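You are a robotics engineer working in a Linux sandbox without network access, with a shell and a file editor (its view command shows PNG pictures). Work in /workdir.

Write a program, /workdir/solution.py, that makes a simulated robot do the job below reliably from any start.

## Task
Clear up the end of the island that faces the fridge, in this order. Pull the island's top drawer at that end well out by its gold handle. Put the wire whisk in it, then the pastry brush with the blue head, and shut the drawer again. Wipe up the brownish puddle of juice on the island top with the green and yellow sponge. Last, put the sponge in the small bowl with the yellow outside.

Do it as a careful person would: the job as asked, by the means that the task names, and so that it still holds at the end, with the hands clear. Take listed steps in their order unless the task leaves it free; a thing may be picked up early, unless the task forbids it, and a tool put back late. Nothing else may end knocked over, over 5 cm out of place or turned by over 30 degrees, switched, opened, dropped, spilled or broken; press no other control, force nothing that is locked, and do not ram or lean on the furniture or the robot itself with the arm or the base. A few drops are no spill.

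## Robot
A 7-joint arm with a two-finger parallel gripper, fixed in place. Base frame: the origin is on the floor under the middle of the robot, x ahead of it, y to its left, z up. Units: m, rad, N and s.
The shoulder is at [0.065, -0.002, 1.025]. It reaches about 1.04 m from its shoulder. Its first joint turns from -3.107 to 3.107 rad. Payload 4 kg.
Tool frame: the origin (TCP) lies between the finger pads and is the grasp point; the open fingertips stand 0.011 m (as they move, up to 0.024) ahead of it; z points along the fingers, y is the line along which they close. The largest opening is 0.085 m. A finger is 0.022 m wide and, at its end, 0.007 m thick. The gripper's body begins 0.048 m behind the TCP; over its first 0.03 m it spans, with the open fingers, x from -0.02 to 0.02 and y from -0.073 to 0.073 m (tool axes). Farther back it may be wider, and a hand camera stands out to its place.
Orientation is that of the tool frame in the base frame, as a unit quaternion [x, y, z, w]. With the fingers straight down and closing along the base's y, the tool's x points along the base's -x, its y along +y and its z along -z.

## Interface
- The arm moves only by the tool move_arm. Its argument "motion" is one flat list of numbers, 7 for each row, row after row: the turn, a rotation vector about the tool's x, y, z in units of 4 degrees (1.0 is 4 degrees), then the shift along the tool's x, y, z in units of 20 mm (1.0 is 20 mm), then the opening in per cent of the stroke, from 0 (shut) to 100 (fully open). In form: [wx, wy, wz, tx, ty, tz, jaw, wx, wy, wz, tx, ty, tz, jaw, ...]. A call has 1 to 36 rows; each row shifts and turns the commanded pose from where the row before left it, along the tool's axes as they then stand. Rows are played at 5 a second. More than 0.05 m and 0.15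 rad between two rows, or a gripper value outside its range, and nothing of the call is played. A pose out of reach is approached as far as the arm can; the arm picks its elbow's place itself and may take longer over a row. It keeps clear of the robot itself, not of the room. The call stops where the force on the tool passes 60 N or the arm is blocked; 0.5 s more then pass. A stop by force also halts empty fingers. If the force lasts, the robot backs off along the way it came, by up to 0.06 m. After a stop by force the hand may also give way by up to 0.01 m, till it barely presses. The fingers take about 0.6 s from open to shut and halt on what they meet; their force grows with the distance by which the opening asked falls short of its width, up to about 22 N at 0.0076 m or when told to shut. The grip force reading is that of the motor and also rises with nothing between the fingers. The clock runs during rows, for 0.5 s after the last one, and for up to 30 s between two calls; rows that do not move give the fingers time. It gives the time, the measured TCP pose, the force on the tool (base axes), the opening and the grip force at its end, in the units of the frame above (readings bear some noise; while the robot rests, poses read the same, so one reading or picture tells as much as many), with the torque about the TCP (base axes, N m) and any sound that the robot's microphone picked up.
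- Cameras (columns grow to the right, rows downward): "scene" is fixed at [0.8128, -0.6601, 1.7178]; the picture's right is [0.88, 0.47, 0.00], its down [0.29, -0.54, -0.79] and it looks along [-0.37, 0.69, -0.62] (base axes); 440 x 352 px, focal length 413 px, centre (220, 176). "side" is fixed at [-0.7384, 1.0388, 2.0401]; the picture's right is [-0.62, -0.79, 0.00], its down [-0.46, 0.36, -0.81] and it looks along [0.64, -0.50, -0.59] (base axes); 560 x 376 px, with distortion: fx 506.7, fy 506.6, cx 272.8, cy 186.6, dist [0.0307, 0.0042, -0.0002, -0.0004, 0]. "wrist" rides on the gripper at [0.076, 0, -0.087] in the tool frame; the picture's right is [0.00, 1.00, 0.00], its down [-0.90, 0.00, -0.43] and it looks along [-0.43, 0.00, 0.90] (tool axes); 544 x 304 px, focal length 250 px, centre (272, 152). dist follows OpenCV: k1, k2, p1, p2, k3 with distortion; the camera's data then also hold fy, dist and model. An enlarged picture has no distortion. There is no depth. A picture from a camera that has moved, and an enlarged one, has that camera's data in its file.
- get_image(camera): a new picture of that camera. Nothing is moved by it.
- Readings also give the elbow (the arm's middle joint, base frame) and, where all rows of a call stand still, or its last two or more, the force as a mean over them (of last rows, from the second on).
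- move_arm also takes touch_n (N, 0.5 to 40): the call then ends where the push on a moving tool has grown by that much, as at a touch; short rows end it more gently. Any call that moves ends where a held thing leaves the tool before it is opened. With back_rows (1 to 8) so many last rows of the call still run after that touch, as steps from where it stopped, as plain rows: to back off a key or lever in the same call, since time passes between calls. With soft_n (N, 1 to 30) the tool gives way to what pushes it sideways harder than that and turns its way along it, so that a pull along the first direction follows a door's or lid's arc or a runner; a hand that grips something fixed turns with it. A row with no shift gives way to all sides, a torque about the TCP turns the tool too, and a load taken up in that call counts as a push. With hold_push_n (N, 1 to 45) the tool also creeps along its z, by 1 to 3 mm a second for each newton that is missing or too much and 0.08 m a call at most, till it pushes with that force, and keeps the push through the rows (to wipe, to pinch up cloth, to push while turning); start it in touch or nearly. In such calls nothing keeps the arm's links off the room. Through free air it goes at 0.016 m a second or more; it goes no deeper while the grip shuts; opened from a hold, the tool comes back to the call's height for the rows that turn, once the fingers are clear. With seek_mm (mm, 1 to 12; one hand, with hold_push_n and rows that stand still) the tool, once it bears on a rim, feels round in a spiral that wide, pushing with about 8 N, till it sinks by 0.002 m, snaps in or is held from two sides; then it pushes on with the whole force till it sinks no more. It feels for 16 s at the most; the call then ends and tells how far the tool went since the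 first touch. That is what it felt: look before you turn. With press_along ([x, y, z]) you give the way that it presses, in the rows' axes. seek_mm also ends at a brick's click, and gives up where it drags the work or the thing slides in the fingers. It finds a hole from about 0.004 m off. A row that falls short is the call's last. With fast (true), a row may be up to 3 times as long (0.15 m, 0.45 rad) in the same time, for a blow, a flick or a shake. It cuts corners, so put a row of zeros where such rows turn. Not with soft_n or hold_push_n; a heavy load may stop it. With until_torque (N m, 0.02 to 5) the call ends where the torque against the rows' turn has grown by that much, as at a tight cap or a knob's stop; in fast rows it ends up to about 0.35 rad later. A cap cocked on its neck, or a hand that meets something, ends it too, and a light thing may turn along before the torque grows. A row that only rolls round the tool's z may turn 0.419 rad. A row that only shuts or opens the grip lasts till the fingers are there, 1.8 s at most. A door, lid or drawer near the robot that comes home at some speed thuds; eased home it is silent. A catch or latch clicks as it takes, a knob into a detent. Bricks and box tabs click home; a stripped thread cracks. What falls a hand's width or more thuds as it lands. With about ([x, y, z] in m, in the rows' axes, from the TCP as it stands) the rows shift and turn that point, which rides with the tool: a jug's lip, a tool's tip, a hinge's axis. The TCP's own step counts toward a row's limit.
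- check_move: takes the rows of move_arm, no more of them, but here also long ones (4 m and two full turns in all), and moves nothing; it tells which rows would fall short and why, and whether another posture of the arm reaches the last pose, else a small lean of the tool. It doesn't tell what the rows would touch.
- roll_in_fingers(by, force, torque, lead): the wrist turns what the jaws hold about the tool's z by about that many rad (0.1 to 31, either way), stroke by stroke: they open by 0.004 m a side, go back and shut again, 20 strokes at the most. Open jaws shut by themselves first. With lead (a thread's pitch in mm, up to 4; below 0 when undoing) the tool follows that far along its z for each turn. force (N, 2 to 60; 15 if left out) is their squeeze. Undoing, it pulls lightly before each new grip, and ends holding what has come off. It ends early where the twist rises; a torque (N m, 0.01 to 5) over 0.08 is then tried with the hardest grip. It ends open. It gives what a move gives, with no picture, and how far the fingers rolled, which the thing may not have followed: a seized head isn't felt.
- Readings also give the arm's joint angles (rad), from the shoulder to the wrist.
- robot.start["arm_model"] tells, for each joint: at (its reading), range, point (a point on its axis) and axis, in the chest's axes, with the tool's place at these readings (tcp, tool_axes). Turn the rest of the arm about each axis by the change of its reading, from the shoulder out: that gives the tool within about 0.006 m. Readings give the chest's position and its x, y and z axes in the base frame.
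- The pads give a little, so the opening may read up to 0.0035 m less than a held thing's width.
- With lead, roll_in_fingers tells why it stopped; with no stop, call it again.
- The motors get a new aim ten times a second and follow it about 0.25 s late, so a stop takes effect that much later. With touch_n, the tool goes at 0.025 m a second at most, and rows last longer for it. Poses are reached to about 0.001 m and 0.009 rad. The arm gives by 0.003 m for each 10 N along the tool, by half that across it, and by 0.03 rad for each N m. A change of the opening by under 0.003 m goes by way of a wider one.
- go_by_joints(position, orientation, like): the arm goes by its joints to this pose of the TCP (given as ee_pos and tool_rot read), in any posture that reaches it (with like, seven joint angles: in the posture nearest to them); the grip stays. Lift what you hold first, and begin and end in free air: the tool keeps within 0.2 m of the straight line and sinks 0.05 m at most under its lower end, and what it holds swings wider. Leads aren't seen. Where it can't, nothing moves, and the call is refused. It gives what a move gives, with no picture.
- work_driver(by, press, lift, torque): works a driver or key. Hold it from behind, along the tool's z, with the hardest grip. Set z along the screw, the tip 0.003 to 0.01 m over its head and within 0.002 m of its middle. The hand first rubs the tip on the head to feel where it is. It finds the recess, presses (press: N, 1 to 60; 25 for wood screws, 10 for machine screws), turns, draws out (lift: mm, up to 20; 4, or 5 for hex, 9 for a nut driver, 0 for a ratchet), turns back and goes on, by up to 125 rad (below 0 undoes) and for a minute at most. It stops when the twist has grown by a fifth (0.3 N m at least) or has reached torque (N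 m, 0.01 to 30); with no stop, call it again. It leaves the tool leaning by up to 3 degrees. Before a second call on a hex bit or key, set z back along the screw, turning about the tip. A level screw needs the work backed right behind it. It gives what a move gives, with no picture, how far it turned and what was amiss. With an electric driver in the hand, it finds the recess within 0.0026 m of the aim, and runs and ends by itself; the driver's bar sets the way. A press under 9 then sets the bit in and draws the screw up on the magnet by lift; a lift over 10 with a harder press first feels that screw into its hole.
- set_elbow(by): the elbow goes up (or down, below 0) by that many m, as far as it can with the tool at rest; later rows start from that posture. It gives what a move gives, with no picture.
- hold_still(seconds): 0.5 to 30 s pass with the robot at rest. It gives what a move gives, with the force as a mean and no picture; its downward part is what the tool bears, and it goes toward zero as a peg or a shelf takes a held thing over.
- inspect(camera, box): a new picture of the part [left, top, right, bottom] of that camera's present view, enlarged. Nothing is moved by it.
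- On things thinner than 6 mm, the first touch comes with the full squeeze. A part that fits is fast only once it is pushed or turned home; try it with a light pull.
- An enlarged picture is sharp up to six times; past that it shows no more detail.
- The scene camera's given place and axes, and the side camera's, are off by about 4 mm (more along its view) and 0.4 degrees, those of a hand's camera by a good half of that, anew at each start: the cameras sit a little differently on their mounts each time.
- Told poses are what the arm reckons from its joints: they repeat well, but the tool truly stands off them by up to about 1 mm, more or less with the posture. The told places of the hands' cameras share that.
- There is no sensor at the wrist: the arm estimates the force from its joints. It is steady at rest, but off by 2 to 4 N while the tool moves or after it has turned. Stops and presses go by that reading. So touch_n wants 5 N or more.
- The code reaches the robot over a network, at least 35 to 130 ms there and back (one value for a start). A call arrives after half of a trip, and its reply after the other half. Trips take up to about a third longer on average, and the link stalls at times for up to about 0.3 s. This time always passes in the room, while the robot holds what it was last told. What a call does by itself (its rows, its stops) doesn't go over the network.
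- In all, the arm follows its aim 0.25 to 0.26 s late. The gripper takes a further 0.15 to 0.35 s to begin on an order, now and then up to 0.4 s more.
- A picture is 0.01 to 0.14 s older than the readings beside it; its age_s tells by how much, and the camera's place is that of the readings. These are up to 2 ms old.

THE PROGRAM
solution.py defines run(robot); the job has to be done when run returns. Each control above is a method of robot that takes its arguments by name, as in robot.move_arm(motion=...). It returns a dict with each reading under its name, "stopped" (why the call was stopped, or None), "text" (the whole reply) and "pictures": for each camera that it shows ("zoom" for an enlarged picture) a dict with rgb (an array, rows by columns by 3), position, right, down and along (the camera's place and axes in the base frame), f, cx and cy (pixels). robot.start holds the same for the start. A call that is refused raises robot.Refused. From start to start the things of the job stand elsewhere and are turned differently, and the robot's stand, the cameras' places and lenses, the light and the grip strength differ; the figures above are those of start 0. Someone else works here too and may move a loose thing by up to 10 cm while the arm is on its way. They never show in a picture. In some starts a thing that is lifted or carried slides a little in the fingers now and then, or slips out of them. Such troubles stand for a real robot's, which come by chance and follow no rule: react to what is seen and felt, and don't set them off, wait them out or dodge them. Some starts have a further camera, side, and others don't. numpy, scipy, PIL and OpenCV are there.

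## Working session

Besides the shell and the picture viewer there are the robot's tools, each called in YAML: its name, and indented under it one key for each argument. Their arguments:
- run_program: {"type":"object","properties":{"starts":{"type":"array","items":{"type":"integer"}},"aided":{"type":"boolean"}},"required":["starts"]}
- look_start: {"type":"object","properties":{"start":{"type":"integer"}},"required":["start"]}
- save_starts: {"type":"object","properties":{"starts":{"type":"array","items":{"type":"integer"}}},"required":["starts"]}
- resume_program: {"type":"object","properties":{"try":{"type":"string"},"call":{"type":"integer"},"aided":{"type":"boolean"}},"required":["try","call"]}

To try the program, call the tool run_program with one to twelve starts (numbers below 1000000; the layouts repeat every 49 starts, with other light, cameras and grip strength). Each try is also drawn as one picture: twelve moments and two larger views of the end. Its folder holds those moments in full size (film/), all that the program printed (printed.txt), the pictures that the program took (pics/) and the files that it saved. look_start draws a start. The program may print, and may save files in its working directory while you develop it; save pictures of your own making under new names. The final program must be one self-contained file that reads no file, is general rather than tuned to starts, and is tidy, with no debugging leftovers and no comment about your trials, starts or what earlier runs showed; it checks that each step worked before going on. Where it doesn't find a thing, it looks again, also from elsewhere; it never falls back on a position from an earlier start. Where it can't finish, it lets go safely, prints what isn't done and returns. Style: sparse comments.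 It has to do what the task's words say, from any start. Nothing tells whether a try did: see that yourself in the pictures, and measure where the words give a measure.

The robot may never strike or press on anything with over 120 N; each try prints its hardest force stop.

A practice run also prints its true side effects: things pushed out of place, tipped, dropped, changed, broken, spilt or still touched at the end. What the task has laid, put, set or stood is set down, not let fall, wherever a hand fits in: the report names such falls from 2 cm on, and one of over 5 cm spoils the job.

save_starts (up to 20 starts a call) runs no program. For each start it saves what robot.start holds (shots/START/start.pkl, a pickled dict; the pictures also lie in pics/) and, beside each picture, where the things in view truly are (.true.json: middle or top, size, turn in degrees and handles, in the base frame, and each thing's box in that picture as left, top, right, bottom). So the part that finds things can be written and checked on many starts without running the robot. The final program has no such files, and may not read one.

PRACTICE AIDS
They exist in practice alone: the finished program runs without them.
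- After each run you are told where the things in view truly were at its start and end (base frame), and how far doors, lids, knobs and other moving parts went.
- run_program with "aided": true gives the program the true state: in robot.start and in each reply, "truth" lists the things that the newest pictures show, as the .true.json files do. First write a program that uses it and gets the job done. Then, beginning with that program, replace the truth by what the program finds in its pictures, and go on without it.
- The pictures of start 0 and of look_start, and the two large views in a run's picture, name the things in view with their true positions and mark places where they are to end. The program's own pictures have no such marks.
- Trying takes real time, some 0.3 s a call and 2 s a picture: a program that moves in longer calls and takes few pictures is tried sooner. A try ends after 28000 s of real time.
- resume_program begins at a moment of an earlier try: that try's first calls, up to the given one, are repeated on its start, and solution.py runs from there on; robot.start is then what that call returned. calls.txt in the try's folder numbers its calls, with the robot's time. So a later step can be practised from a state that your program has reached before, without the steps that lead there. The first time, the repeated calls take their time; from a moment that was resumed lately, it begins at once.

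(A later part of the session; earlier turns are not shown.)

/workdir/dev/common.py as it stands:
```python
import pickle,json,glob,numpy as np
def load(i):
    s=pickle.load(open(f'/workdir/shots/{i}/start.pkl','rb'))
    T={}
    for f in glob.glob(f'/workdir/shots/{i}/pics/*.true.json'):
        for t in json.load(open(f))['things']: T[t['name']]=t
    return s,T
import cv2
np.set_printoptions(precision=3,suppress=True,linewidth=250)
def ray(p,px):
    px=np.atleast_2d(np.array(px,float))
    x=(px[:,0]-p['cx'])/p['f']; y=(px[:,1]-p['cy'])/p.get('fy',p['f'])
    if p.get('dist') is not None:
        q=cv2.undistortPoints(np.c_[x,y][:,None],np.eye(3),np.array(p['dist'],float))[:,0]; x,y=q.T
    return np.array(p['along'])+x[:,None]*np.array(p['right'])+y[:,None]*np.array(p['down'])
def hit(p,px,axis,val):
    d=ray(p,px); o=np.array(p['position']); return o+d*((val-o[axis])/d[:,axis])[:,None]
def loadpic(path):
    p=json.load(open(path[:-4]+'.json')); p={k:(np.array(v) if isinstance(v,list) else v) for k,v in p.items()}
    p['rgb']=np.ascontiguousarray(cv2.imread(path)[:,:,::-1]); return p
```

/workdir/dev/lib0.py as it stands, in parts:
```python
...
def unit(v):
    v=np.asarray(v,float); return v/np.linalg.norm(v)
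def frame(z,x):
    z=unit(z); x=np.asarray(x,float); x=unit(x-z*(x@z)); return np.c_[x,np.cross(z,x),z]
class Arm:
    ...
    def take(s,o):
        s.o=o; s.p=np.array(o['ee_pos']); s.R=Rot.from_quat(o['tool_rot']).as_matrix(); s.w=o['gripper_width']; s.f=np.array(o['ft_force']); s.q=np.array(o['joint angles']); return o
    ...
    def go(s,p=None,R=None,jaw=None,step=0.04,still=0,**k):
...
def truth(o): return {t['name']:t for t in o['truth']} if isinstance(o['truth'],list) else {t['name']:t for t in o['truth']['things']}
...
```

View /workdir/runs/005_start0/film.png

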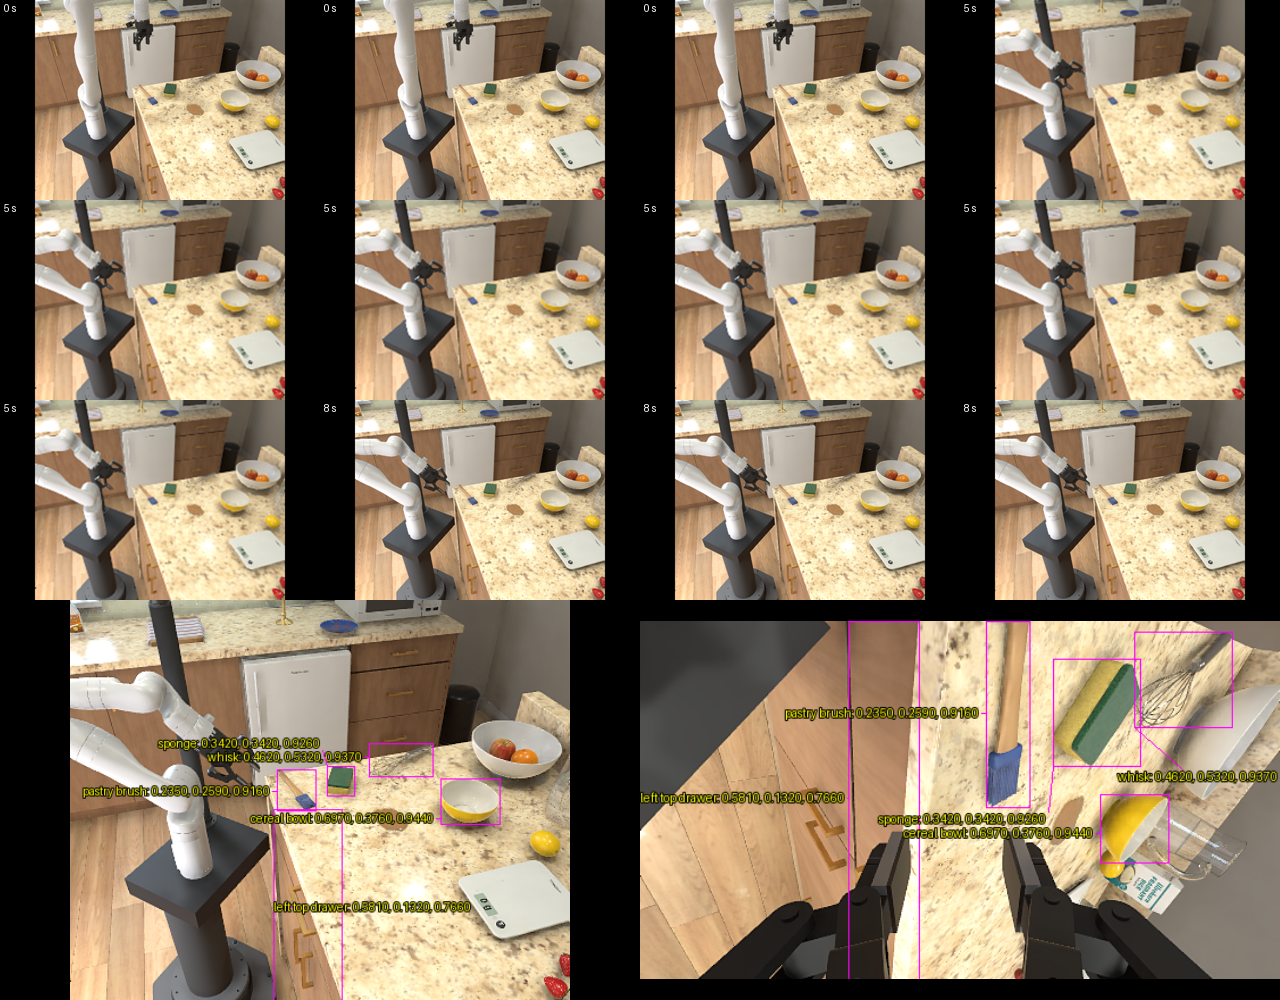

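```bash
cd /workdir/dev; cat >> common.py <<'E'
def proj(p,X):
    X=np.atleast_2d(X)-p['position']; z=X@p['along']; x=X@p['right']/z; y=X@p['down']/z
    if p.get('dist') is not None:
        k1,k2,p1,p2,k3=p['dist']; r=x*x+y*y; g=1+k1*r+k2*r*r; x,y=x*g+2*p1*x*y+p2*(r+2*x*x),y*g+p1*(r+2*y*y)+2*p2*x*y
    return np.c_[x*p['f']+p['cx'],y*p.get('fy',p['f'])+p['cy']]
def tri(obs):
    A=np.zeros((3,3)); b=np.zeros(3)
    for p,px in obs:
        d=ray(p,px)[0]; d/=np.linalg.norm(d); M=np.eye(3)-np.outer(d,d); A+=M; b+=M@p['position']
    X=np.linalg.solve(A,b); return X,[float(np.round(np.linalg.norm(proj(p,X)[0]-px),1)) for p,px in obs]
E
cat > t2.py <<'E'
from common import *
P=lambda i,c: load(i)[0]['pictures'][c]
print('++',tri([(P(1,'wrist'),(193,143)),(P(2,'wrist'),(199,110)),(P(7,'wrist'),(198,173)),(P(15,'wrist'),(173,150)),(P(19,'wrist'),(198,122)),(P(0,'wrist'),(211,65)),(P(9,'side'),(206,224))]))
def draw(im,p,pts,col,k=2):
    q=proj(p,np.array(pts))*k
    cv2.polylines(im,[np.round(q).astype(np.int32)],True,col,1)
ims=[]
for i,c in [(0,'side'),(7,'side'),(10,'side'),(2,'side'),(1,'wrist'),(0,'wrist')]:
    p=P(i,c); im=cv2.resize(p['rgb'][:,:,::-1],None,fx=1.5,fy=1.5,interpolation=cv2.INTER_CUBIC)
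    for z in (0.74,0.69): draw(im,p,[[.13,.17,z],[-.13,.17,z],[-.13,-.17,z],[.13,-.17,z]],(0,0,255),1.5)
    draw(im,p,[[-.08,.12,.74],[-.08,.12,1.55 if c!='wrist' else 1.0]],(0,255,0),1.5)
    M=np.zeros((564,840,3),np.uint8); M[:im.shape[0],:im.shape[1]]=im; ims.append(M)
cv2.imwrite('v.png',np.vstack([np.hstack(ims[i:i+2]) for i in (0,2,4)])[:-200])
E
python3 t2.py
```

```text
++ (array([0.164, 0.213, 0.733]), [1.0, 3.6, 1.1, 1.8, 1.2, 3.7, 1.7])
```

View /workdir/dev/v.png

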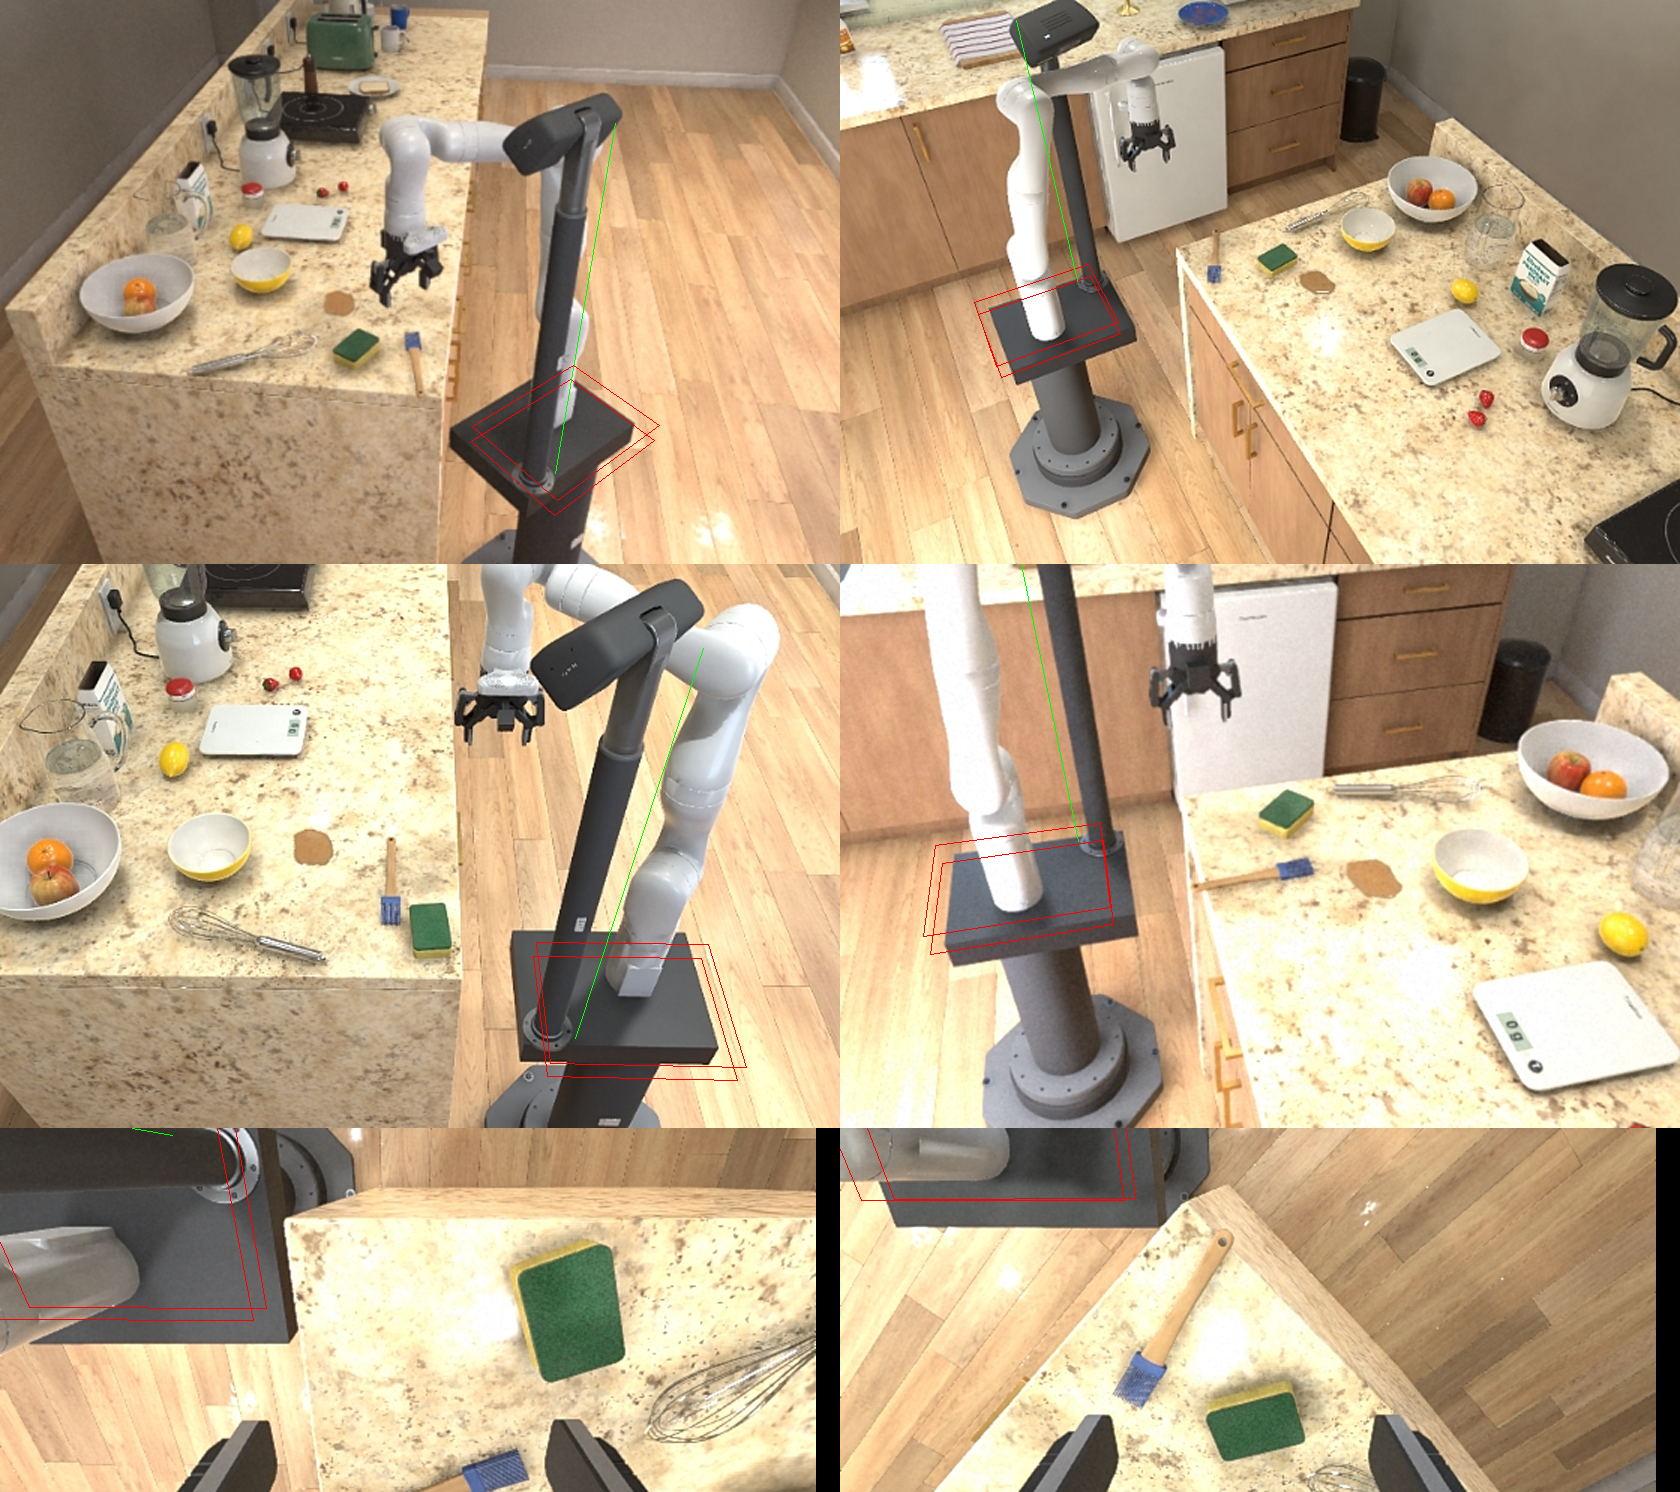

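```bash
cd /workdir/dev; cat > t3.py <<'E'
from common import *
P=lambda i,c: load(i)[0]['pictures'][c]
f=lambda x,y:(x/1.5,y/1.5)
print('mast foot',tri([(P(0,'side'),f(533,482)),(P(7,'side'),f(1092-840,281)),(P(10,'side'),f(548,1030-564)),(P(2,'side'),f(1100-840,845-564))]))
print('collar',tri([(P(0,'side'),f(571,213)),(P(10,'side'),f(621,750-564))]))
print('head',tri([(P(0,'side'),f(562,133)),(P(7,'side'),f(1054-840,28)),(P(10,'side'),f(617,643-564))]))
print('head end',tri([(P(0,'side'),f(508,155)),(P(10,'side'),f(537,680-564))]))
print('head end',tri([(P(0,'side'),f(617,107)),(P(10,'side'),f(697,598-564))]))
print('+-',tri([(P(7,'side'),f(1013-840,370)),(P(2,'side'),f(946-840,943-564)),(P(10,'side'),f(686,933-564)),(P(0,'wrist'),f(893-840,1226-1128))]))
print('--',tri([(P(7,'side'),f(988-840,309)),(P(2,'side'),f(954-840,855-564)),(P(10,'side'),f(718,1047-564)),(P(0,'side'),f(635,424))]))
print('-+',tri([(P(7,'side'),f(1106-840,272)),(P(2,'side'),f(1123-840,832-564)),(P(10,'side'),f(521,1046-564))]))
from scipy.spatial.transform import Rotation as Rot
for i in (0,1,6):
    m=load(i)[0]['arm_model']
    R=np.eye(3); t=np.zeros(3)
    for k in range(7):
        p=R@m['point'][k]+t; a=R@m['axis'][k]; a/=np.linalg.norm(a)
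        if i==0: print(k,p,a)
        Q=Rot.from_rotvec(-a*m['at'][k]).as_matrix(); R=Q@R; t=Q@(t-p)+p
    print(R@m['tcp']+t, (R@np.array(m['tool_axes']).T).T.ravel())
E
python3 t3.py
```

```text
mast foot (array([-0.063,  0.164,  0.732]), [1.5, 1.1, 0.8, 0.5])
collar (array([-0.06 ,  0.168,  1.398]), [0.1, 0.1])
head (array([-0.04 ,  0.192,  1.534]), [2.1, 0.9, 3.8])
head end (array([-0.022,  0.274,  1.498]), [10.0, 13.8])
head end (array([-0.093,  0.146,  1.6  ]), [5.4, 8.8])
+- (array([ 0.159, -0.133,  0.741]), [1.1, 2.6, 0.9, 3.5])
-- (array([-0.092, -0.135,  0.735]), [1.4, 1.6, 0.9, 0.3])
-+ (array([-0.092,  0.214,  0.729]), [1.4, 1.8, 0.9])
0 [ 0.06   0.    -0.128] [0. 0. 1.]
1 [ 0.06  -0.005  0.   ] [-0.  1.  0.]
2 [ 0.06  -0.012  0.21 ] [-0.  0. -1.]
3 [ 0.06  -0.005  0.421] [-0.  1.  0.]
4 [0.06  0.001 0.629] [-0.  0. -1.]
5 [0.06  0.001 0.735] [-0.  1.  0.]
6 [0.06  0.001 0.903] [-0. -0. -1.]
[0.06  0.001 1.045] [-1. -0.  0.  0. -1.  0.  0.  0.  1.]
[0.06  0.001 1.045] [-1.  0. -0. -0. -1. -0. -0. -0.  1.]
[0.06  0.001 1.045] [-1.  0. -0. -0. -1. -0. -0. -0.  1.]
```

```bash
cd /workdir/dev; cat > t4.py <<'E'
from common import *
rows=[]
for i in range(49):
    s,T=load(i); b=np.array([0.06,0])
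    d=T['left top drawer']; h=np.array(d['handles'][0]); v=-np.array(d['axis'][:2]); v/=np.linalg.norm(v); u=np.array([v[1],-v[0]])
    L=lambda p: np.array([(np.array(p)[:2]-h[:2])@u,(np.array(p)[:2]-h[:2])@v])
    r=lambda p: np.linalg.norm(np.array(p)[:2]-b)
    az=lambda p: np.degrees(np.arctan2(p[1],p[0]-.06))
    rel=lambda t: abs((t['yaw']-az(t['handles'][0])+90)%180-90)
    c=np.array(T['sponge']['corners'])[:,:2]; e=max([c[1]-c[0],c[2]-c[1]],key=np.linalg.norm)
    srel=abs((np.degrees(np.arctan2(e[1],e[0]))-az(T['sponge']['centre'])+90)%180-90)
    pl=np.array([L([x,y]) for x in np.linspace(-.095,.162,30) for y in np.linspace(-.135,.214,30)]); pl=pl[pl[:,0]>-0.4]
    w,br=T['whisk'],T['pastry brush']
    print(i,f"wh {r(w['handles'][0]):.2f}/{rel(w):2.0f} br {r(br['handles'][0]):.2f}/{rel(br):2.0f} sp {r(T['sponge']['centre']):.2f}/{srel:2.0f} bowl {r(T['cereal bowl']['centre']):.2f} plate_v {pl[:,1].max() if len(pl) else -9:.3f} mast{L([-.06,.167])} base{L(b)}",w['size'] if i<2 else '',np.round(np.linalg.norm(np.diff(c,axis=0),axis=1)[:2],3) if i<3 else '')
E
python3 t4.py
```

```text
0 wh 0.74/13 br 0.31/84 sp 0.44/57 bowl 0.74 plate_v -0.004 mast[-0.478 -0.194] base[-0.275 -0.227] [0.289, 0.056, 0.053] [0.06  0.089]
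1 wh 0.76/33 br 0.42/55 sp 0.50/70 bowl 0.80 plate_v -0.056 mast[-0.478 -0.103] base[-0.358 -0.27 ] [0.289, 0.056, 0.053] [0.09 0.06]
2 wh 0.67/15 br 0.44/34 sp 0.52/52 bowl 0.83 plate_v -0.106 mast[-0.528 -0.153] base[-0.408 -0.32 ]  [0.06  0.089]
3 wh 0.75/ 8 br 0.34/53 sp 0.44/59 bowl 0.72 plate_v -0.004 mast[-0.478 -0.194] base[-0.275 -0.227]  
4 wh 0.65/ 7 br 0.45/78 sp 0.43/56 bowl 0.83 plate_v -0.165 mast[-0.628 -0.245] base[-0.425 -0.278]  
5 wh 0.75/ 9 br 0.51/51 sp 0.60/46 bowl 0.89 plate_v -0.156 mast[-0.578 -0.203] base[-0.458 -0.37 ]  
6 wh 0.64/ 1 br 0.37/70 sp 0.51/ 9 bowl 0.81 plate_v -0.056 mast[-0.478 -0.103] base[-0.358 -0.27 ]  
7 wh 0.75/ 9 br 0.49/72 sp 0.64/31 bowl 0.90 plate_v -0.156 mast[-0.578 -0.203] base[-0.458 -0.37 ]  
8 wh 0.71/13 br 0.50/61 sp 0.57/33 bowl 0.90 plate_v -9.000 mast[-0.628 -0.153] base[-0.508 -0.32 ]  
9 wh 0.67/18 br 0.44/80 sp 0.55/10 bowl 0.86 plate_v -9.000 mast[-0.678 -0.103] base[-0.558 -0.27 ]  
10 wh 0.62/23 br 0.48/72 sp 0.39/89 bowl 0.79 plate_v -0.106 mast[-0.428 -0.153] base[-0.308 -0.32 ]  
11 wh 0.53/24 br 0.57/31 sp 0.50/34 bowl 0.78 plate_v -9.000 mast[-0.828 -0.145] base[-0.625 -0.178]  
12 wh 0.67/18 br 0.47/25 sp 0.55/55 bowl 0.89 plate_v -9.000 mast[-0.678 -0.103] base[-0.558 -0.27 ]  
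13 wh 0.65/ 2 br 0.50/ 7 sp 0.44/47 bowl 0.79 plate_v -0.062 mast[-0.528 -0.244] base[-0.325 -0.277]  
14 wh 0.64/21 br 0.62/35 sp 0.55/52 bowl 0.81 plate_v -9.000 mast[-0.779 -0.194] base[-0.576 -0.228]  
15 wh 0.74/ 1 br 0.56/85 sp 0.53/55 bowl 0.87 plate_v -0.156 mast[-0.478 -0.203] base[-0.358 -0.37 ]  
16 wh 0.86/ 8 br 0.52/64 sp 0.64/89 bowl 0.84 plate_v -9.000 mast[-0.628 -0.153] base[-0.508 -0.32 ]  
17 wh 0.77/ 4 br 0.33/68 sp 0.46/19 bowl 0.78 plate_v -0.062 mast[-0.528 -0.244] base[-0.325 -0.277]  
18 wh 0.69/87 br 0.39/75 sp 0.49/50 bowl 0.79 plate_v -0.056 mast[-0.478 -0.103] base[-0.358 -0.27 ]  
19 wh 0.69/ 5 br 0.38/35 sp 0.57/79 bowl 0.84 plate_v -0.106 mast[-0.528 -0.153] base[-0.408 -0.32 ]  
20 wh 0.63/13 br 0.44/48 sp 0.50/20 bowl 0.80 plate_v -0.056 mast[-0.578 -0.103] base[-0.458 -0.27 ]  
21 wh 0.84/23 br 0.49/48 sp 0.60/18 bowl 0.86 plate_v -0.266 mast[-0.677 -0.294] base[-0.474 -0.327]  
22 wh 0.90/ 9 br 0.45/71 sp 0.60/ 3 bowl 0.86 plate_v -0.163 mast[-0.528 -0.344] base[-0.325 -0.378]  
23 wh 0.72/10 br 0.37/44 sp 0.48/43 bowl 0.74 plate_v -0.167 mast[-0.728 -0.144] base[-0.525 -0.177]  
24 wh 0.75/28 br 0.62/50 sp 0.54/85 bowl 0.93 plate_v -9.000 mast[-0.728 -0.153] base[-0.608 -0.32 ]  
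25 wh 0.64/14 br 0.46/64 sp 0.34/79 bowl 0.77 plate_v -0.062 mast[-0.528 -0.244] base[-0.325 -0.277]  
26 wh 0.61/15 br 0.44/85 sp 0.35/63 bowl 0.78 plate_v -9.000 mast[-0.628 -0.053] base[-0.508 -0.22 ]  
27 wh 0.75/60 br 0.42/62 sp 0.56/31 bowl 0.81 plate_v -0.062 mast[-0.528 -0.244] base[-0.325 -0.277]  
28 wh 0.68/90 br 0.34/27 sp 0.43/71 bowl 0.81 plate_v -0.167 mast[-0.728 -0.144] base[-0.525 -0.177]  
29 wh 0.62/ 3 br 0.51/20 sp 0.59/38 bowl 0.86 plate_v -0.164 mast[-0.578 -0.295] base[-0.375 -0.328]  
30 wh 0.71/57 br 0.43/88 sp 0.59/26 bowl 0.87 plate_v -9.000 mast[-0.828 -0.145] base[-0.625 -0.178]  
31 wh 0.65/ 3 br 0.38/69 sp 0.36/48 bowl 0.79 plate_v -0.166 mast[-0.678 -0.194] base[-0.475 -0.228]  
32 wh 0.63/ 2 br 0.41/24 sp 0.60/55 bowl 0.75 plate_v -0.062 mast[-0.528 -0.244] base[-0.325 -0.277]  
33 wh 0.71/11 br 0.63/30 sp 0.45/59 bowl 0.87 plate_v -0.266 mast[-0.677 -0.294] base[-0.474 -0.327]  
34 wh 0.84/82 br 0.43/83 sp 0.56/13 bowl 0.86 plate_v -0.156 mast[-0.378 -0.203] base[-0.258 -0.37 ]  
35 wh 0.76/ 9 br 0.51/86 sp 0.53/53 bowl 0.83 plate_v -0.154 mast[-0.428 -0.344] base[-0.225 -0.378]  
36 wh 0.65/ 7 br 0.41/46 sp 0.71/65 bowl 0.82 plate_v -0.165 mast[-0.628 -0.245] base[-0.425 -0.278]  
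37 wh 0.65/ 2 br 0.39/17 sp 0.49/43 bowl 0.73 plate_v -0.062 mast[-0.528 -0.244] base[-0.325 -0.277]  
38 wh 0.71/11 br 0.42/ 8 sp 0.46/33 bowl 0.86 plate_v -0.266 mast[-0.677 -0.294] base[-0.474 -0.327]  
39 wh 0.64/ 1 br 0.36/56 sp 0.51/33 bowl 0.78 plate_v -0.056 mast[-0.478 -0.103] base[-0.358 -0.27 ]  
40 wh 0.71/ 5 br 0.53/ 0 sp 0.53/58 bowl 0.88 plate_v -0.154 mast[-0.428 -0.344] base[-0.225 -0.378]  
41 wh 0.73/ 6 br 0.45/68 sp 0.74/61 bowl 0.84 plate_v -0.258 mast[-0.435 -0.48 ] base[-0.268 -0.36 ]  
42 wh 0.76/24 br 0.70/ 5 sp 0.64/55 bowl 0.97 plate_v -9.000 mast[-0.778 -0.153] base[-0.658 -0.32 ]  
43 wh 0.75/ 9 br 0.59/50 sp 0.60/21 bowl 0.96 plate_v -0.156 mast[-0.578 -0.203] base[-0.458 -0.37 ]  
44 wh 0.79/ 4 br 0.61/11 sp 0.66/54 bowl 0.94 plate_v -0.206 mast[-0.528 -0.253] base[-0.408 -0.42 ]  
45 wh 0.66/88 br 0.36/80 sp 0.49/41 bowl 0.76 plate_v -0.056 mast[-0.378 -0.103] base[-0.258 -0.27 ]  
46 wh 0.79/ 3 br 0.53/40 sp 0.68/89 bowl 0.91 plate_v -0.206 mast[-0.428 -0.253] base[-0.308 -0.42 ]  
47 wh 0.70/ 2 br 0.51/53 sp 0.56/83 bowl 0.83 plate_v -0.164 mast[-0.578 -0.294] base[-0.375 -0.327]  
48 wh 0.84/20 br 0.48/36 sp 0.42/70 bowl 0.88 plate_v -9.000 mast[-0.628 -0.153] base[-0.508 -0.32 ]  
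```

```bash
cd /workdir/dev; cat > kin0.py <<'E'
def turn(axis,ang): return Rot.from_rotvec(unit(axis)*ang).as_matrix()
class Kin:
    def __init__(s,start):
        m=start['arm_model']; c=np.array(start['chest position'])
        s.at=np.array(m['at']); s.lo,s.hi=np.array(m['range']).T
        s.pt=np.array(m['point'])+c; s.ax=np.array([unit(a) for a in m['axis']])
        s.tcp=np.array(m['tcp'])+c; s.R0=Rot.from_matrix(np.array(m['tool_axes']).T).as_matrix()
        s.K=[np.cross(np.eye(3),a) for a in s.ax]
    def fk(s,q):
        d=np.atleast_2d(q)-s.at; n=len(d); R=np.tile(np.eye(3),(n,1,1)); t=np.zeros((n,3)); P=np.empty((n,7,3)); A=np.empty((n,7,3))
        for k,K in enumerate(s.K):
            P[:,k]=R@s.pt[k]+t; A[:,k]=R@s.ax[k]
            R=R@(np.eye(3)+np.sin(d[:,k,None,None])*K+(1-np.cos(d[:,k,None,None]))*(K@K)); t=P[:,k]-R@s.pt[k]
        return P,A,R@s.tcp+t,R@s.R0
    def solve(s,q,p,R,n=40):
        q=np.array(q,float)
        for i in range(n+1):
            P,A,pp,RR=s.fk(q)
            e=np.c_[p-pp,0.3*Rot.from_matrix(R@RR.transpose(0,2,1)).as_rotvec()]
            if i==n: break
            J=np.concatenate([np.cross(A,pp[:,None]-P),0.3*A],2)
            dq=(J@np.linalg.solve(J.transpose(0,2,1)@J+4e-4*np.eye(6),e[:,:,None]))[:,:,0]
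            q=np.clip(q+dq/np.maximum(1,np.abs(dq).max(1,keepdims=True)/0.5),s.lo,s.hi)
        return q,np.linalg.norm(e,axis=1)
    def margin(s,q): return np.minimum(q-s.lo,s.hi-q).min(-1)
    HAND=np.array([[0,0,-.25,.048],[0,0,-.19,.045],[0,0,-.13,.048],[.055,.025,-.17,.028],[.055,-.025,-.17,.028],[.08,0,-.1,.025],[0,.045,-.065,.028],[0,-.045,-.065,.028],[0,0,-.02,.02]])
    def balls(s,q):
        P,A,p,R=s.fk(q); S,E,W=P[:,1],P[:,3],P[:,5]
        c=[S+(E-S)*k for k in (.35,.55,.75,1)]+[E+(W-E)*k for k in (.25,.5,.75,1)]
        h=p[:,None]+s.HAND[:,:3]@R.transpose(0,2,1)
        return np.concatenate([np.stack(c,1),h],1),np.r_[.055,.055,.055,.075,.055,.05,.05,.065,s.HAND[:,3]]
def boxd(c,lo,hi):
    d=np.maximum(np.array(lo)-c,c-np.array(hi)); return np.linalg.norm(np.maximum(d,0),axis=-1)+np.minimum(d.max(-1),0)
def clear(k,q,o,B,boxes):
    c,r=k.balls(q); d=boxd(c,[-.095,-.135,0],[.165,.215,.74])
    d=np.minimum(d,boxd(c,[-.06,.167,0],[-.06,.167,1.5])-.035)
    d=np.minimum(d,boxd(c,[-.04,.19,1.54],[-.04,.19,1.54])-.13)
    d[:,5:]=np.minimum(d[:,5:],boxd(c[:,5:],[.06,0,0],[.06,0,1.025])-.07)
    l=(c-o)@B
    for lo,hi in boxes: d=np.minimum(d,boxd(l,lo,hi))
    e=(np.linalg.norm(c[:,8:,None]-c[:,None,:3],axis=-1)-r[8:,None]-r[:3]).min((1,2))
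    return np.minimum((d-r).min(1),e)
def route(k,q0,q1,cl,rng):
    ts=np.linspace(0,1,25)[:,None]
    need=min(0.04,cl(q0[None])[0]-.005,cl(q1[None])[0]-.005)
    if cl(q0+(q1-q0)*ts).min()>need: return [q0,q1]
    via=np.clip((q0+q1)/2+rng.normal(size=(400,7))*rng.uniform(.1,.9,(400,1)),k.lo+.1,k.hi-.1)
    via=via[np.argsort(np.linalg.norm(via-q0,axis=1)+np.linalg.norm(via-q1,axis=1))]
    for m in via:
        if cl(np.r_[q0+(m-q0)*ts,m+(q1-m)*ts]).min()>need: return [q0,m,q1]
def goj(a,k,path):
    for q0,q1 in zip(path,path[1:]):
        n=int(np.ceil(np.abs(q1-q0).max()/0.9))
        for i in range(1,n+1):
            q=q0+(q1-q0)*i/n; _,_,p,R=k.fk(q)
            o=a.take(a.r.go_by_joints(position=p[0].tolist(),orientation=Rot.from_matrix(R[0]).as_quat().tolist(),like=q.tolist()))
            print('goj',q,'dq',a.q-q,'dp',a.p-p[0],o['time_s'],o['stopped'])
            a.cp,a.cR=p[0],R[0]
E
cat > e2.py <<'E'
def run(robot):
    a=Arm(robot); T=truth(robot.start); d=T['left top drawer']; k=Kin(robot.start); rng=np.random.default_rng(0)
    h=np.array(d['handles'][0]); v=-unit(d['axis']); u=np.cross(v,Z); B=np.c_[u,v,Z]; O=np.r_[h[:2],0]
    W=lambda x,y,z: O+u*x+v*y+Z*z
    boxes=[([-.43,.005,.87],[3,.9,.91]),([-.43,.03,0],[3,.9,.91]),([-.43,.08,0],[3,.9,.99]),([-.43,.62,0],[3,.9,1.15])]
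    cl=lambda q: clear(k,q,O,B,boxes)
    def plan(cands):
        best=None
        for cost,seq in cands:
            q=np.clip(a.q+rng.normal(size=(40,7))*[.8,.5,.8,.3,1,.8,2],k.lo,k.hi); mg=9; c=9; err=0
            for i,(p,R) in enumerate(seq):
                q,e=k.solve(q,p,R,40 if i==0 else 6)
                if i==0: q0=q
                mg=np.minimum(mg,k.margin(q)); c=np.minimum(c,cl(q)); err=np.maximum(err,e)
            sc=cost+1000*(err>.002)+100*np.maximum(0,.02-c)+5*np.maximum(0,.4-mg)+0.1*np.linalg.norm(q0-a.q,axis=1)
            j=sc.argmin()
            if best is None or sc[j]<best[0]: best=(sc[j],q0[j],seq,mg[j],c[j])
        print('plan',best[0],best[1],best[3:]); return best[1:3]
    cands=[]
    for t in (30,):
        for b in (-20,0,20):
            for sd in (1,-1):
                z=v*np.cos(np.radians(t))-Z*np.sin(np.radians(t)); R=frame(z,sd*u)@turn([0,1,0],np.radians(b))
                cands.append((abs(b)/40,[(h-R[:,2]*.1,R),(h,R),(h-v*.1,R),(h-v*.2,R)]))
    q,seq=plan(cands); goj(a,k,route(k,a.q,q,cl,rng)); R=seq[0][1]
    robot.get_image(camera='wrist')
    a.go(h-R[:,2]*.05,R,jaw=45)
    robot.get_image(camera='wrist')
    a.go(h-R[:,2]*.003,R,touch_n=10)
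    a.go(jaw=0,still=3)
    robot.get_image(camera='wrist')
    for i in range(6):
        o=a.go(a.cp-v*.05,step=.01,touch_n=25)
        print(truth(robot.get_image(camera='scene'))['left top drawer'])
        if o['stopped'] or a.w<.003 or any('reach' in x for x in o): print(o['text']); break
    robot.get_image(camera='side'); robot.get_image(camera='wrist')
E
cat lib0.py kin0.py e2.py > ../solution.py
```

```text
(no output)
```

run_program:
  starts: [0,9]
  aided: true

```text
start 0: the program ran to its end; ended at 18 s after 13 calls; force stops 0; side effects: linen drawer is still touched; sponge was laid on the spill, not wiped over it; picture: runs/006_start0/film.png
truly, at the start (base frame, m): left top drawer middle [0.581, 0.132, 0.766], slid to 0.0 (shut 0.0, open 0.46); whisk middle [0.462, 0.532, 0.937], turned -112.0 degrees; pastry brush middle [0.235, 0.259, 0.916], turned -33.0 degrees; sponge middle [0.342, 0.342, 0.926]; cereal bowl middle [0.697, 0.376, 0.944], turned 57.0 degrees
truly, at the end (base frame, m): left top drawer middle [0.559, 0.11, 0.766], slid to 0.0312 (shut 0.0, open 0.46); whisk middle [0.462, 0.532, 0.937], turned -112.0 degrees; pastry brush middle [0.235, 0.259, 0.916], turned -33.0 degrees; sponge middle [0.342, 0.342, 0.926]; cereal bowl middle [0.697, 0.376, 0.944], turned 57.0 degrees; right pantry door middle [0.58, -0.145, 0.409], turned to 0.0 degrees (shut 0.0, open 105.0); left pantry door middle [0.304, 0.131, 0.409], turned to 0.0 degrees (shut 0.0, open 95.0)
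truly, parts that move: left top drawer slides from 0 (shut) to 460 (open) mm: 0 at the start, 0 to 31.2 on the way, 31.2 at the end; right pantry door turns from 0 (shut) to 105 (open) degrees: 0 at the start, 0 to 0 on the way, 0 at the end; left pantry door turns from 0 (shut) to 95 (open) degrees: 0 at the start, 0 to 0 on the way, 0 at the end
plan 1.9699960957235507 [-0.6668  0.9694  0.5518  1.9371 -1.0248  1.6204  1.3622] (np.float64(0.40273469427495323), np.float64(0.007819888011310939))
goj [ 0.6991  0.2213  0.1537  1.4461 -0.2255  1.675   1.7637] dq [-0.0171  0.0007 -0.0157  0.0009 -0.0035 -0.001  -0.0007] dp [ 0.     -0.0005 -0.    ] 2.5 None
goj [ 0.1752  0.3486  0.3025  1.5411 -0.4511  1.6519  1.6054] dq [-0.0162  0.0004 -0.0195 -0.0001  0.0011 -0.0009 -0.0034] dp [-0.0003 -0.0004  0.0002] 4.7 None
goj [-0.6668  0.9694  0.5518  1.9371 -1.0248  1.6204  1.3622] dq [-0.0192 -0.0044 -0.0268  0.0019  0.0058 -0.0164 -0.0092] dp [-0.0004 -0.0001 -0.0006] 7.6 None
go [ 0.3983 -0.0749  0.8185] err [-0.0004  0.0001  0.    ] rot [ 0.0056 -0.0005  0.    ] F [ 5.2 -5.2 -2.5] w 0.0383 0.0 q [-0.623  0.998  0.473  2.011 -1.107  1.52   1.395] t 9.3 None
go [ 0.414  -0.0365  0.7964] err [-0.0025 -0.0049  0.0025] rot [ 0.0056 -0.0005  0.    ] F [-0.4 -1.1  1.5] w 0.0383 0.0 q [-0.574  1.035  0.421  2.056 -1.194  1.456  1.429] t 12.2 stopped in row 2: the force on the tool changed by as much as was asked; the commanded pose now lies on the row's line, as far along as the tool got
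go [ 0.4115 -0.0414  0.7989] err [0.0005 0.0002 0.0006] rot [ 0.0028 -0.0014 -0.001 ] F [0.4 0.1 1.3] w 0.014 22.0 q [-0.572  1.031  0.421  2.056 -1.192  1.456  1.428] t 14.2 None
go [ 0.3761 -0.0768  0.7989] err [0.0076 0.0096 0.0046] rot [ 0.0175  0.0057 -0.0021] F [-1.6  0.4  1. ] w 0.014 21.7 q [-0.663  1.04   0.443  2.049 -1.114  1.485  1.475] t 17.2 stopped in row 5: the force on the tool changed by as much as was asked; the commanded pose now lies on the row's line, as far along as the tool got
{'name': 'left top drawer', 'centre': [0.559, 0.11, 0.766], 'handles': [[0.393, -0.056, 0.795]], 'moves': 'slides', 'axis': [-0.71, -0.71, 0.0], 'now': 0.0312, 'shut_open': [0.0, 0.46]}
time_s: 17.2
ee_pos: [0.3837, -0.0672, 0.8035]
tool_rot: [0.815, -0.246, 0.055, -0.521]
ft_force: [-1.6, 0.4, 1.0]
moment: [0.21, -0.41, 0.07]
gripper_width: 0.014
grip_force: 21.7
joint angles: [-0.663, 1.04, 0.443, 2.049, -1.114, 1.485, 1.475]
elbow: [0.3431, -0.2292, 1.236]
joints allow a turn about the tool's z of: [4.712, -3.84]
chest position: [-0.0001, 0.0, 1.0247]
chest axes: [[1.0, 0.0, 0.0001], [0.0, 1.0, 0.0], [-0.0001, 0.0, 1.0]]
stopped in row 5: the force on the tool changed by as much as was asked; the commanded pose now lies on the row's line, as far along as the tool got

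start 9: the program ran to its end; ended at 29 s after 22 calls; force stops 0; side effects: linen drawer is still touched; sponge was laid on the spill, not wiped over it; picture: runs/006_start9/film.png
truly, at the start (base frame, m): left top drawer middle [0.618, 0.504, 0.766], slid to 0.0 (shut 0.0, open 0.46); whisk middle [0.27, 0.72, 0.937], turned 90.0 degrees; pastry brush middle [0.319, 0.368, 0.916], turned -20.0 degrees; sponge middle [0.307, 0.492, 0.926]; cereal bowl middle [0.502, 0.732, 0.944], turned 149.0 degrees
truly, at the end (base frame, m): left top drawer middle [0.618, 0.204, 0.766], slid to 0.2997 (shut 0.0, open 0.46); whisk middle [0.27, 0.72, 0.937], turned 90.0 degrees; linen drawer top [0.618, 0.257, 0.742], turned 0.0 degrees; pastry brush middle [0.319, 0.368, 0.916], turned -20.0 degrees; sponge middle [0.307, 0.492, 0.926]; cereal bowl middle [0.502, 0.732, 0.944], turned 149.0 degrees; oven glove middle [0.788, 0.219, 0.756], turned 90.0 degrees
truly, parts that move: left top drawer slides from 0 (shut) to 460 (open) mm: 0 at the start, 0 to 299.7 on the way, 299.7 at the end; right pantry door turns from 0 (shut) to 105 (open) degrees: 0 at the start, 0 to 0 on the way, 0 at the end; left pantry door turns from 0 (shut) to 95 (open) degrees: 0 at the start, 0 to 0 on the way, 0 at the end
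  0.001 ] rot [ 0.0045  0.0045 -0.0003] F [-0.8 -4.3  3.5] w 0.0388 0.3 q [ 0.058  1.117  0.12   1.424 -1.333  1.232  0.925] t 10.5 None
go [0.618  0.2674 0.7965] err [-0.0003 -0.     -0.0003] rot [ 0. -0.  0.] F [ 0.3  1.1 -0.2] w 0.0141 38.3 q [ 0.065  1.117  0.12   1.422 -1.333  1.227  0.92 ] t 12.4 None
go [0.618  0.2174 0.7965] err [ 0.      0.0009 -0.0003] rot [ 0.0045 -0.001  -0.0017] F [1.5 3.4 0. ] w 0.0137 38.0 q [-0.005  1.126  0.155  1.408 -1.292  1.302  0.946] t 15.1 None
{'name': 'left top drawer', 'centre': [0.618, 0.455, 0.766], 'handles': [[0.618, 0.221, 0.795]], 'moves': 'slides', 'axis': [0.0, -1.0, 0.0], 'now': 0.0488, 'shut_open': [0.0, 0.46]}
go [0.618  0.1674 0.7965] err [-0.0002  0.001  -0.0001] rot [ 0.0045 -0.      0.    ] F [1.4 1.8 1. ] w 0.0141 37.7 q [-0.086  1.134  0.175  1.382 -1.236  1.363  0.958] t 17.8 None
{'name': 'left top drawer', 'centre': [0.618, 0.405, 0.766], 'handles': [[0.618, 0.171, 0.795]], 'moves': 'slides', 'axis': [0.0, -1.0, 0.0], 'now': 0.0987, 'shut_open': [0.0, 0.46]}
go [0.618  0.1174 0.7965] err [ 0.      0.0003 -0.0002] rot [ 0.0045 -0.001  -0.0017] F [ 1.1  2.9 -2. ] w 0.0141 37.1 q [-0.155  1.154  0.209  1.333 -1.192  1.44   0.969] t 20.6 None
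{'name': 'left top drawer', 'centre': [0.618, 0.355, 0.766], 'handles': [[0.618, 0.12, 0.795]], 'moves': 'slides', 'axis': [0.0, -1.0, 0.0], 'now': 0.1495, 'shut_open': [0.0, 0.46]}
go [0.618  0.0674 0.7965] err [-0.0002 -0.0006  0.    ] rot [ 0.0018 -0.001  -0.0017] F [2.4 1.7 2. ] w 0.0141 37.9 q [-0.236  1.178  0.225  1.264 -1.14   1.51   0.963] t 23.3 None
{'name': 'left top drawer', 'centre': [0.618, 0.304, 0.766], 'handles': [[0.618, 0.069, 0.795]], 'moves': 'slides', 'axis': [0.0, -1.0, 0.0], 'now': 0.2005, 'shut_open': [0.0, 0.46]}
go [0.618  0.0174 0.7965] err [-0.0003  0.0005 -0.0002] rot [ 0.0045 -0.0027 -0.0007] F [ 0.   1.2 -1.5] w 0.0141 37.8 q [-0.302  1.211  0.26   1.173 -1.112  1.595  0.958] t 26.0 None
{'name': 'left top drawer', 'centre': [0.618, 0.255, 0.766], 'handles': [[0.618, 0.02, 0.795]], 'moves': 'slides', 'axis': [0.0, -1.0, 0.0], 'now': 0.2494, 'shut_open': [0.0, 0.46]}
go [ 0.618  -0.0326  0.7965] err [-0.0001  0.0002 -0.0001] rot [ 0.0045 -0.0027 -0.0007] F [2.4 2.  1.6] w 0.0141 37.7 q [-0.38   1.253  0.267  1.056 -1.073  1.672  0.935] t 28.7 None
{'name': 'left top drawer', 'centre': [0.618, 0.204, 0.766], 'handles': [[0.618, -0.03, 0.795]], 'moves': 'slides', 'axis': [0.0, -1.0, 0.0], 'now': 0.2997, 'shut_open': [0.0, 0.46]}
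```

```bash
cd /workdir; ls runs/006_start0/pics runs/006_start9/pics | grep png | tr '\n' ' '; cat > dev/mos.py <<'E'
import sys,cv2,numpy as np
nc=int(sys.argv[1]); k=float(sys.argv[2]); ims=[]
for f in sys.argv[3:]:
    im=cv2.imread(f); im=cv2.resize(im,None,fx=k,fy=k,interpolation=cv2.INTER_CUBIC if k>1 else cv2.INTER_AREA)
    cv2.putText(im,f.replace('runs/','').replace('pics/','').replace('../','')[:-4][-28:],(3,12),0,0.42,(0,0,255),1); ims.append(im)
h=max(i.shape[0] for i in ims); w=max(i.shape[1] for i in ims); nr=(len(ims)+nc-1)//nc
M=np.zeros((nr*h,nc*w,3),np.uint8)
for k,im in enumerate(ims): M[k//nc*h:k//nc*h+im.shape[0],k%nc*w:k%nc*w+im.shape[1]]=im
cv2.imwrite('/workdir/dev/v.png',M)
E
python3 dev/mos.py 3 1 $(ls runs/006_start0/pics/*.png | tail -3) $(ls runs/006_start9/pics/*.png | tail -3) $(ls runs/006_start9/pics/*wrist.png | tail -4 | head -3)
```

```text
000_scene.png 000_side.png 000_wrist.png 005_wrist.png 007_wrist.png 011_wrist.png 013_scene.png 014_side.png 015_wrist.png 000_scene.png 000_side.png 000_wrist.png 004_wrist.png 006_wrist.png 010_wrist.png 012_scene.png 014_scene.png 016_scene.png 018_scene.png 020_scene.png 022_scene.png 023_side.png 024_wrist.png 
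```

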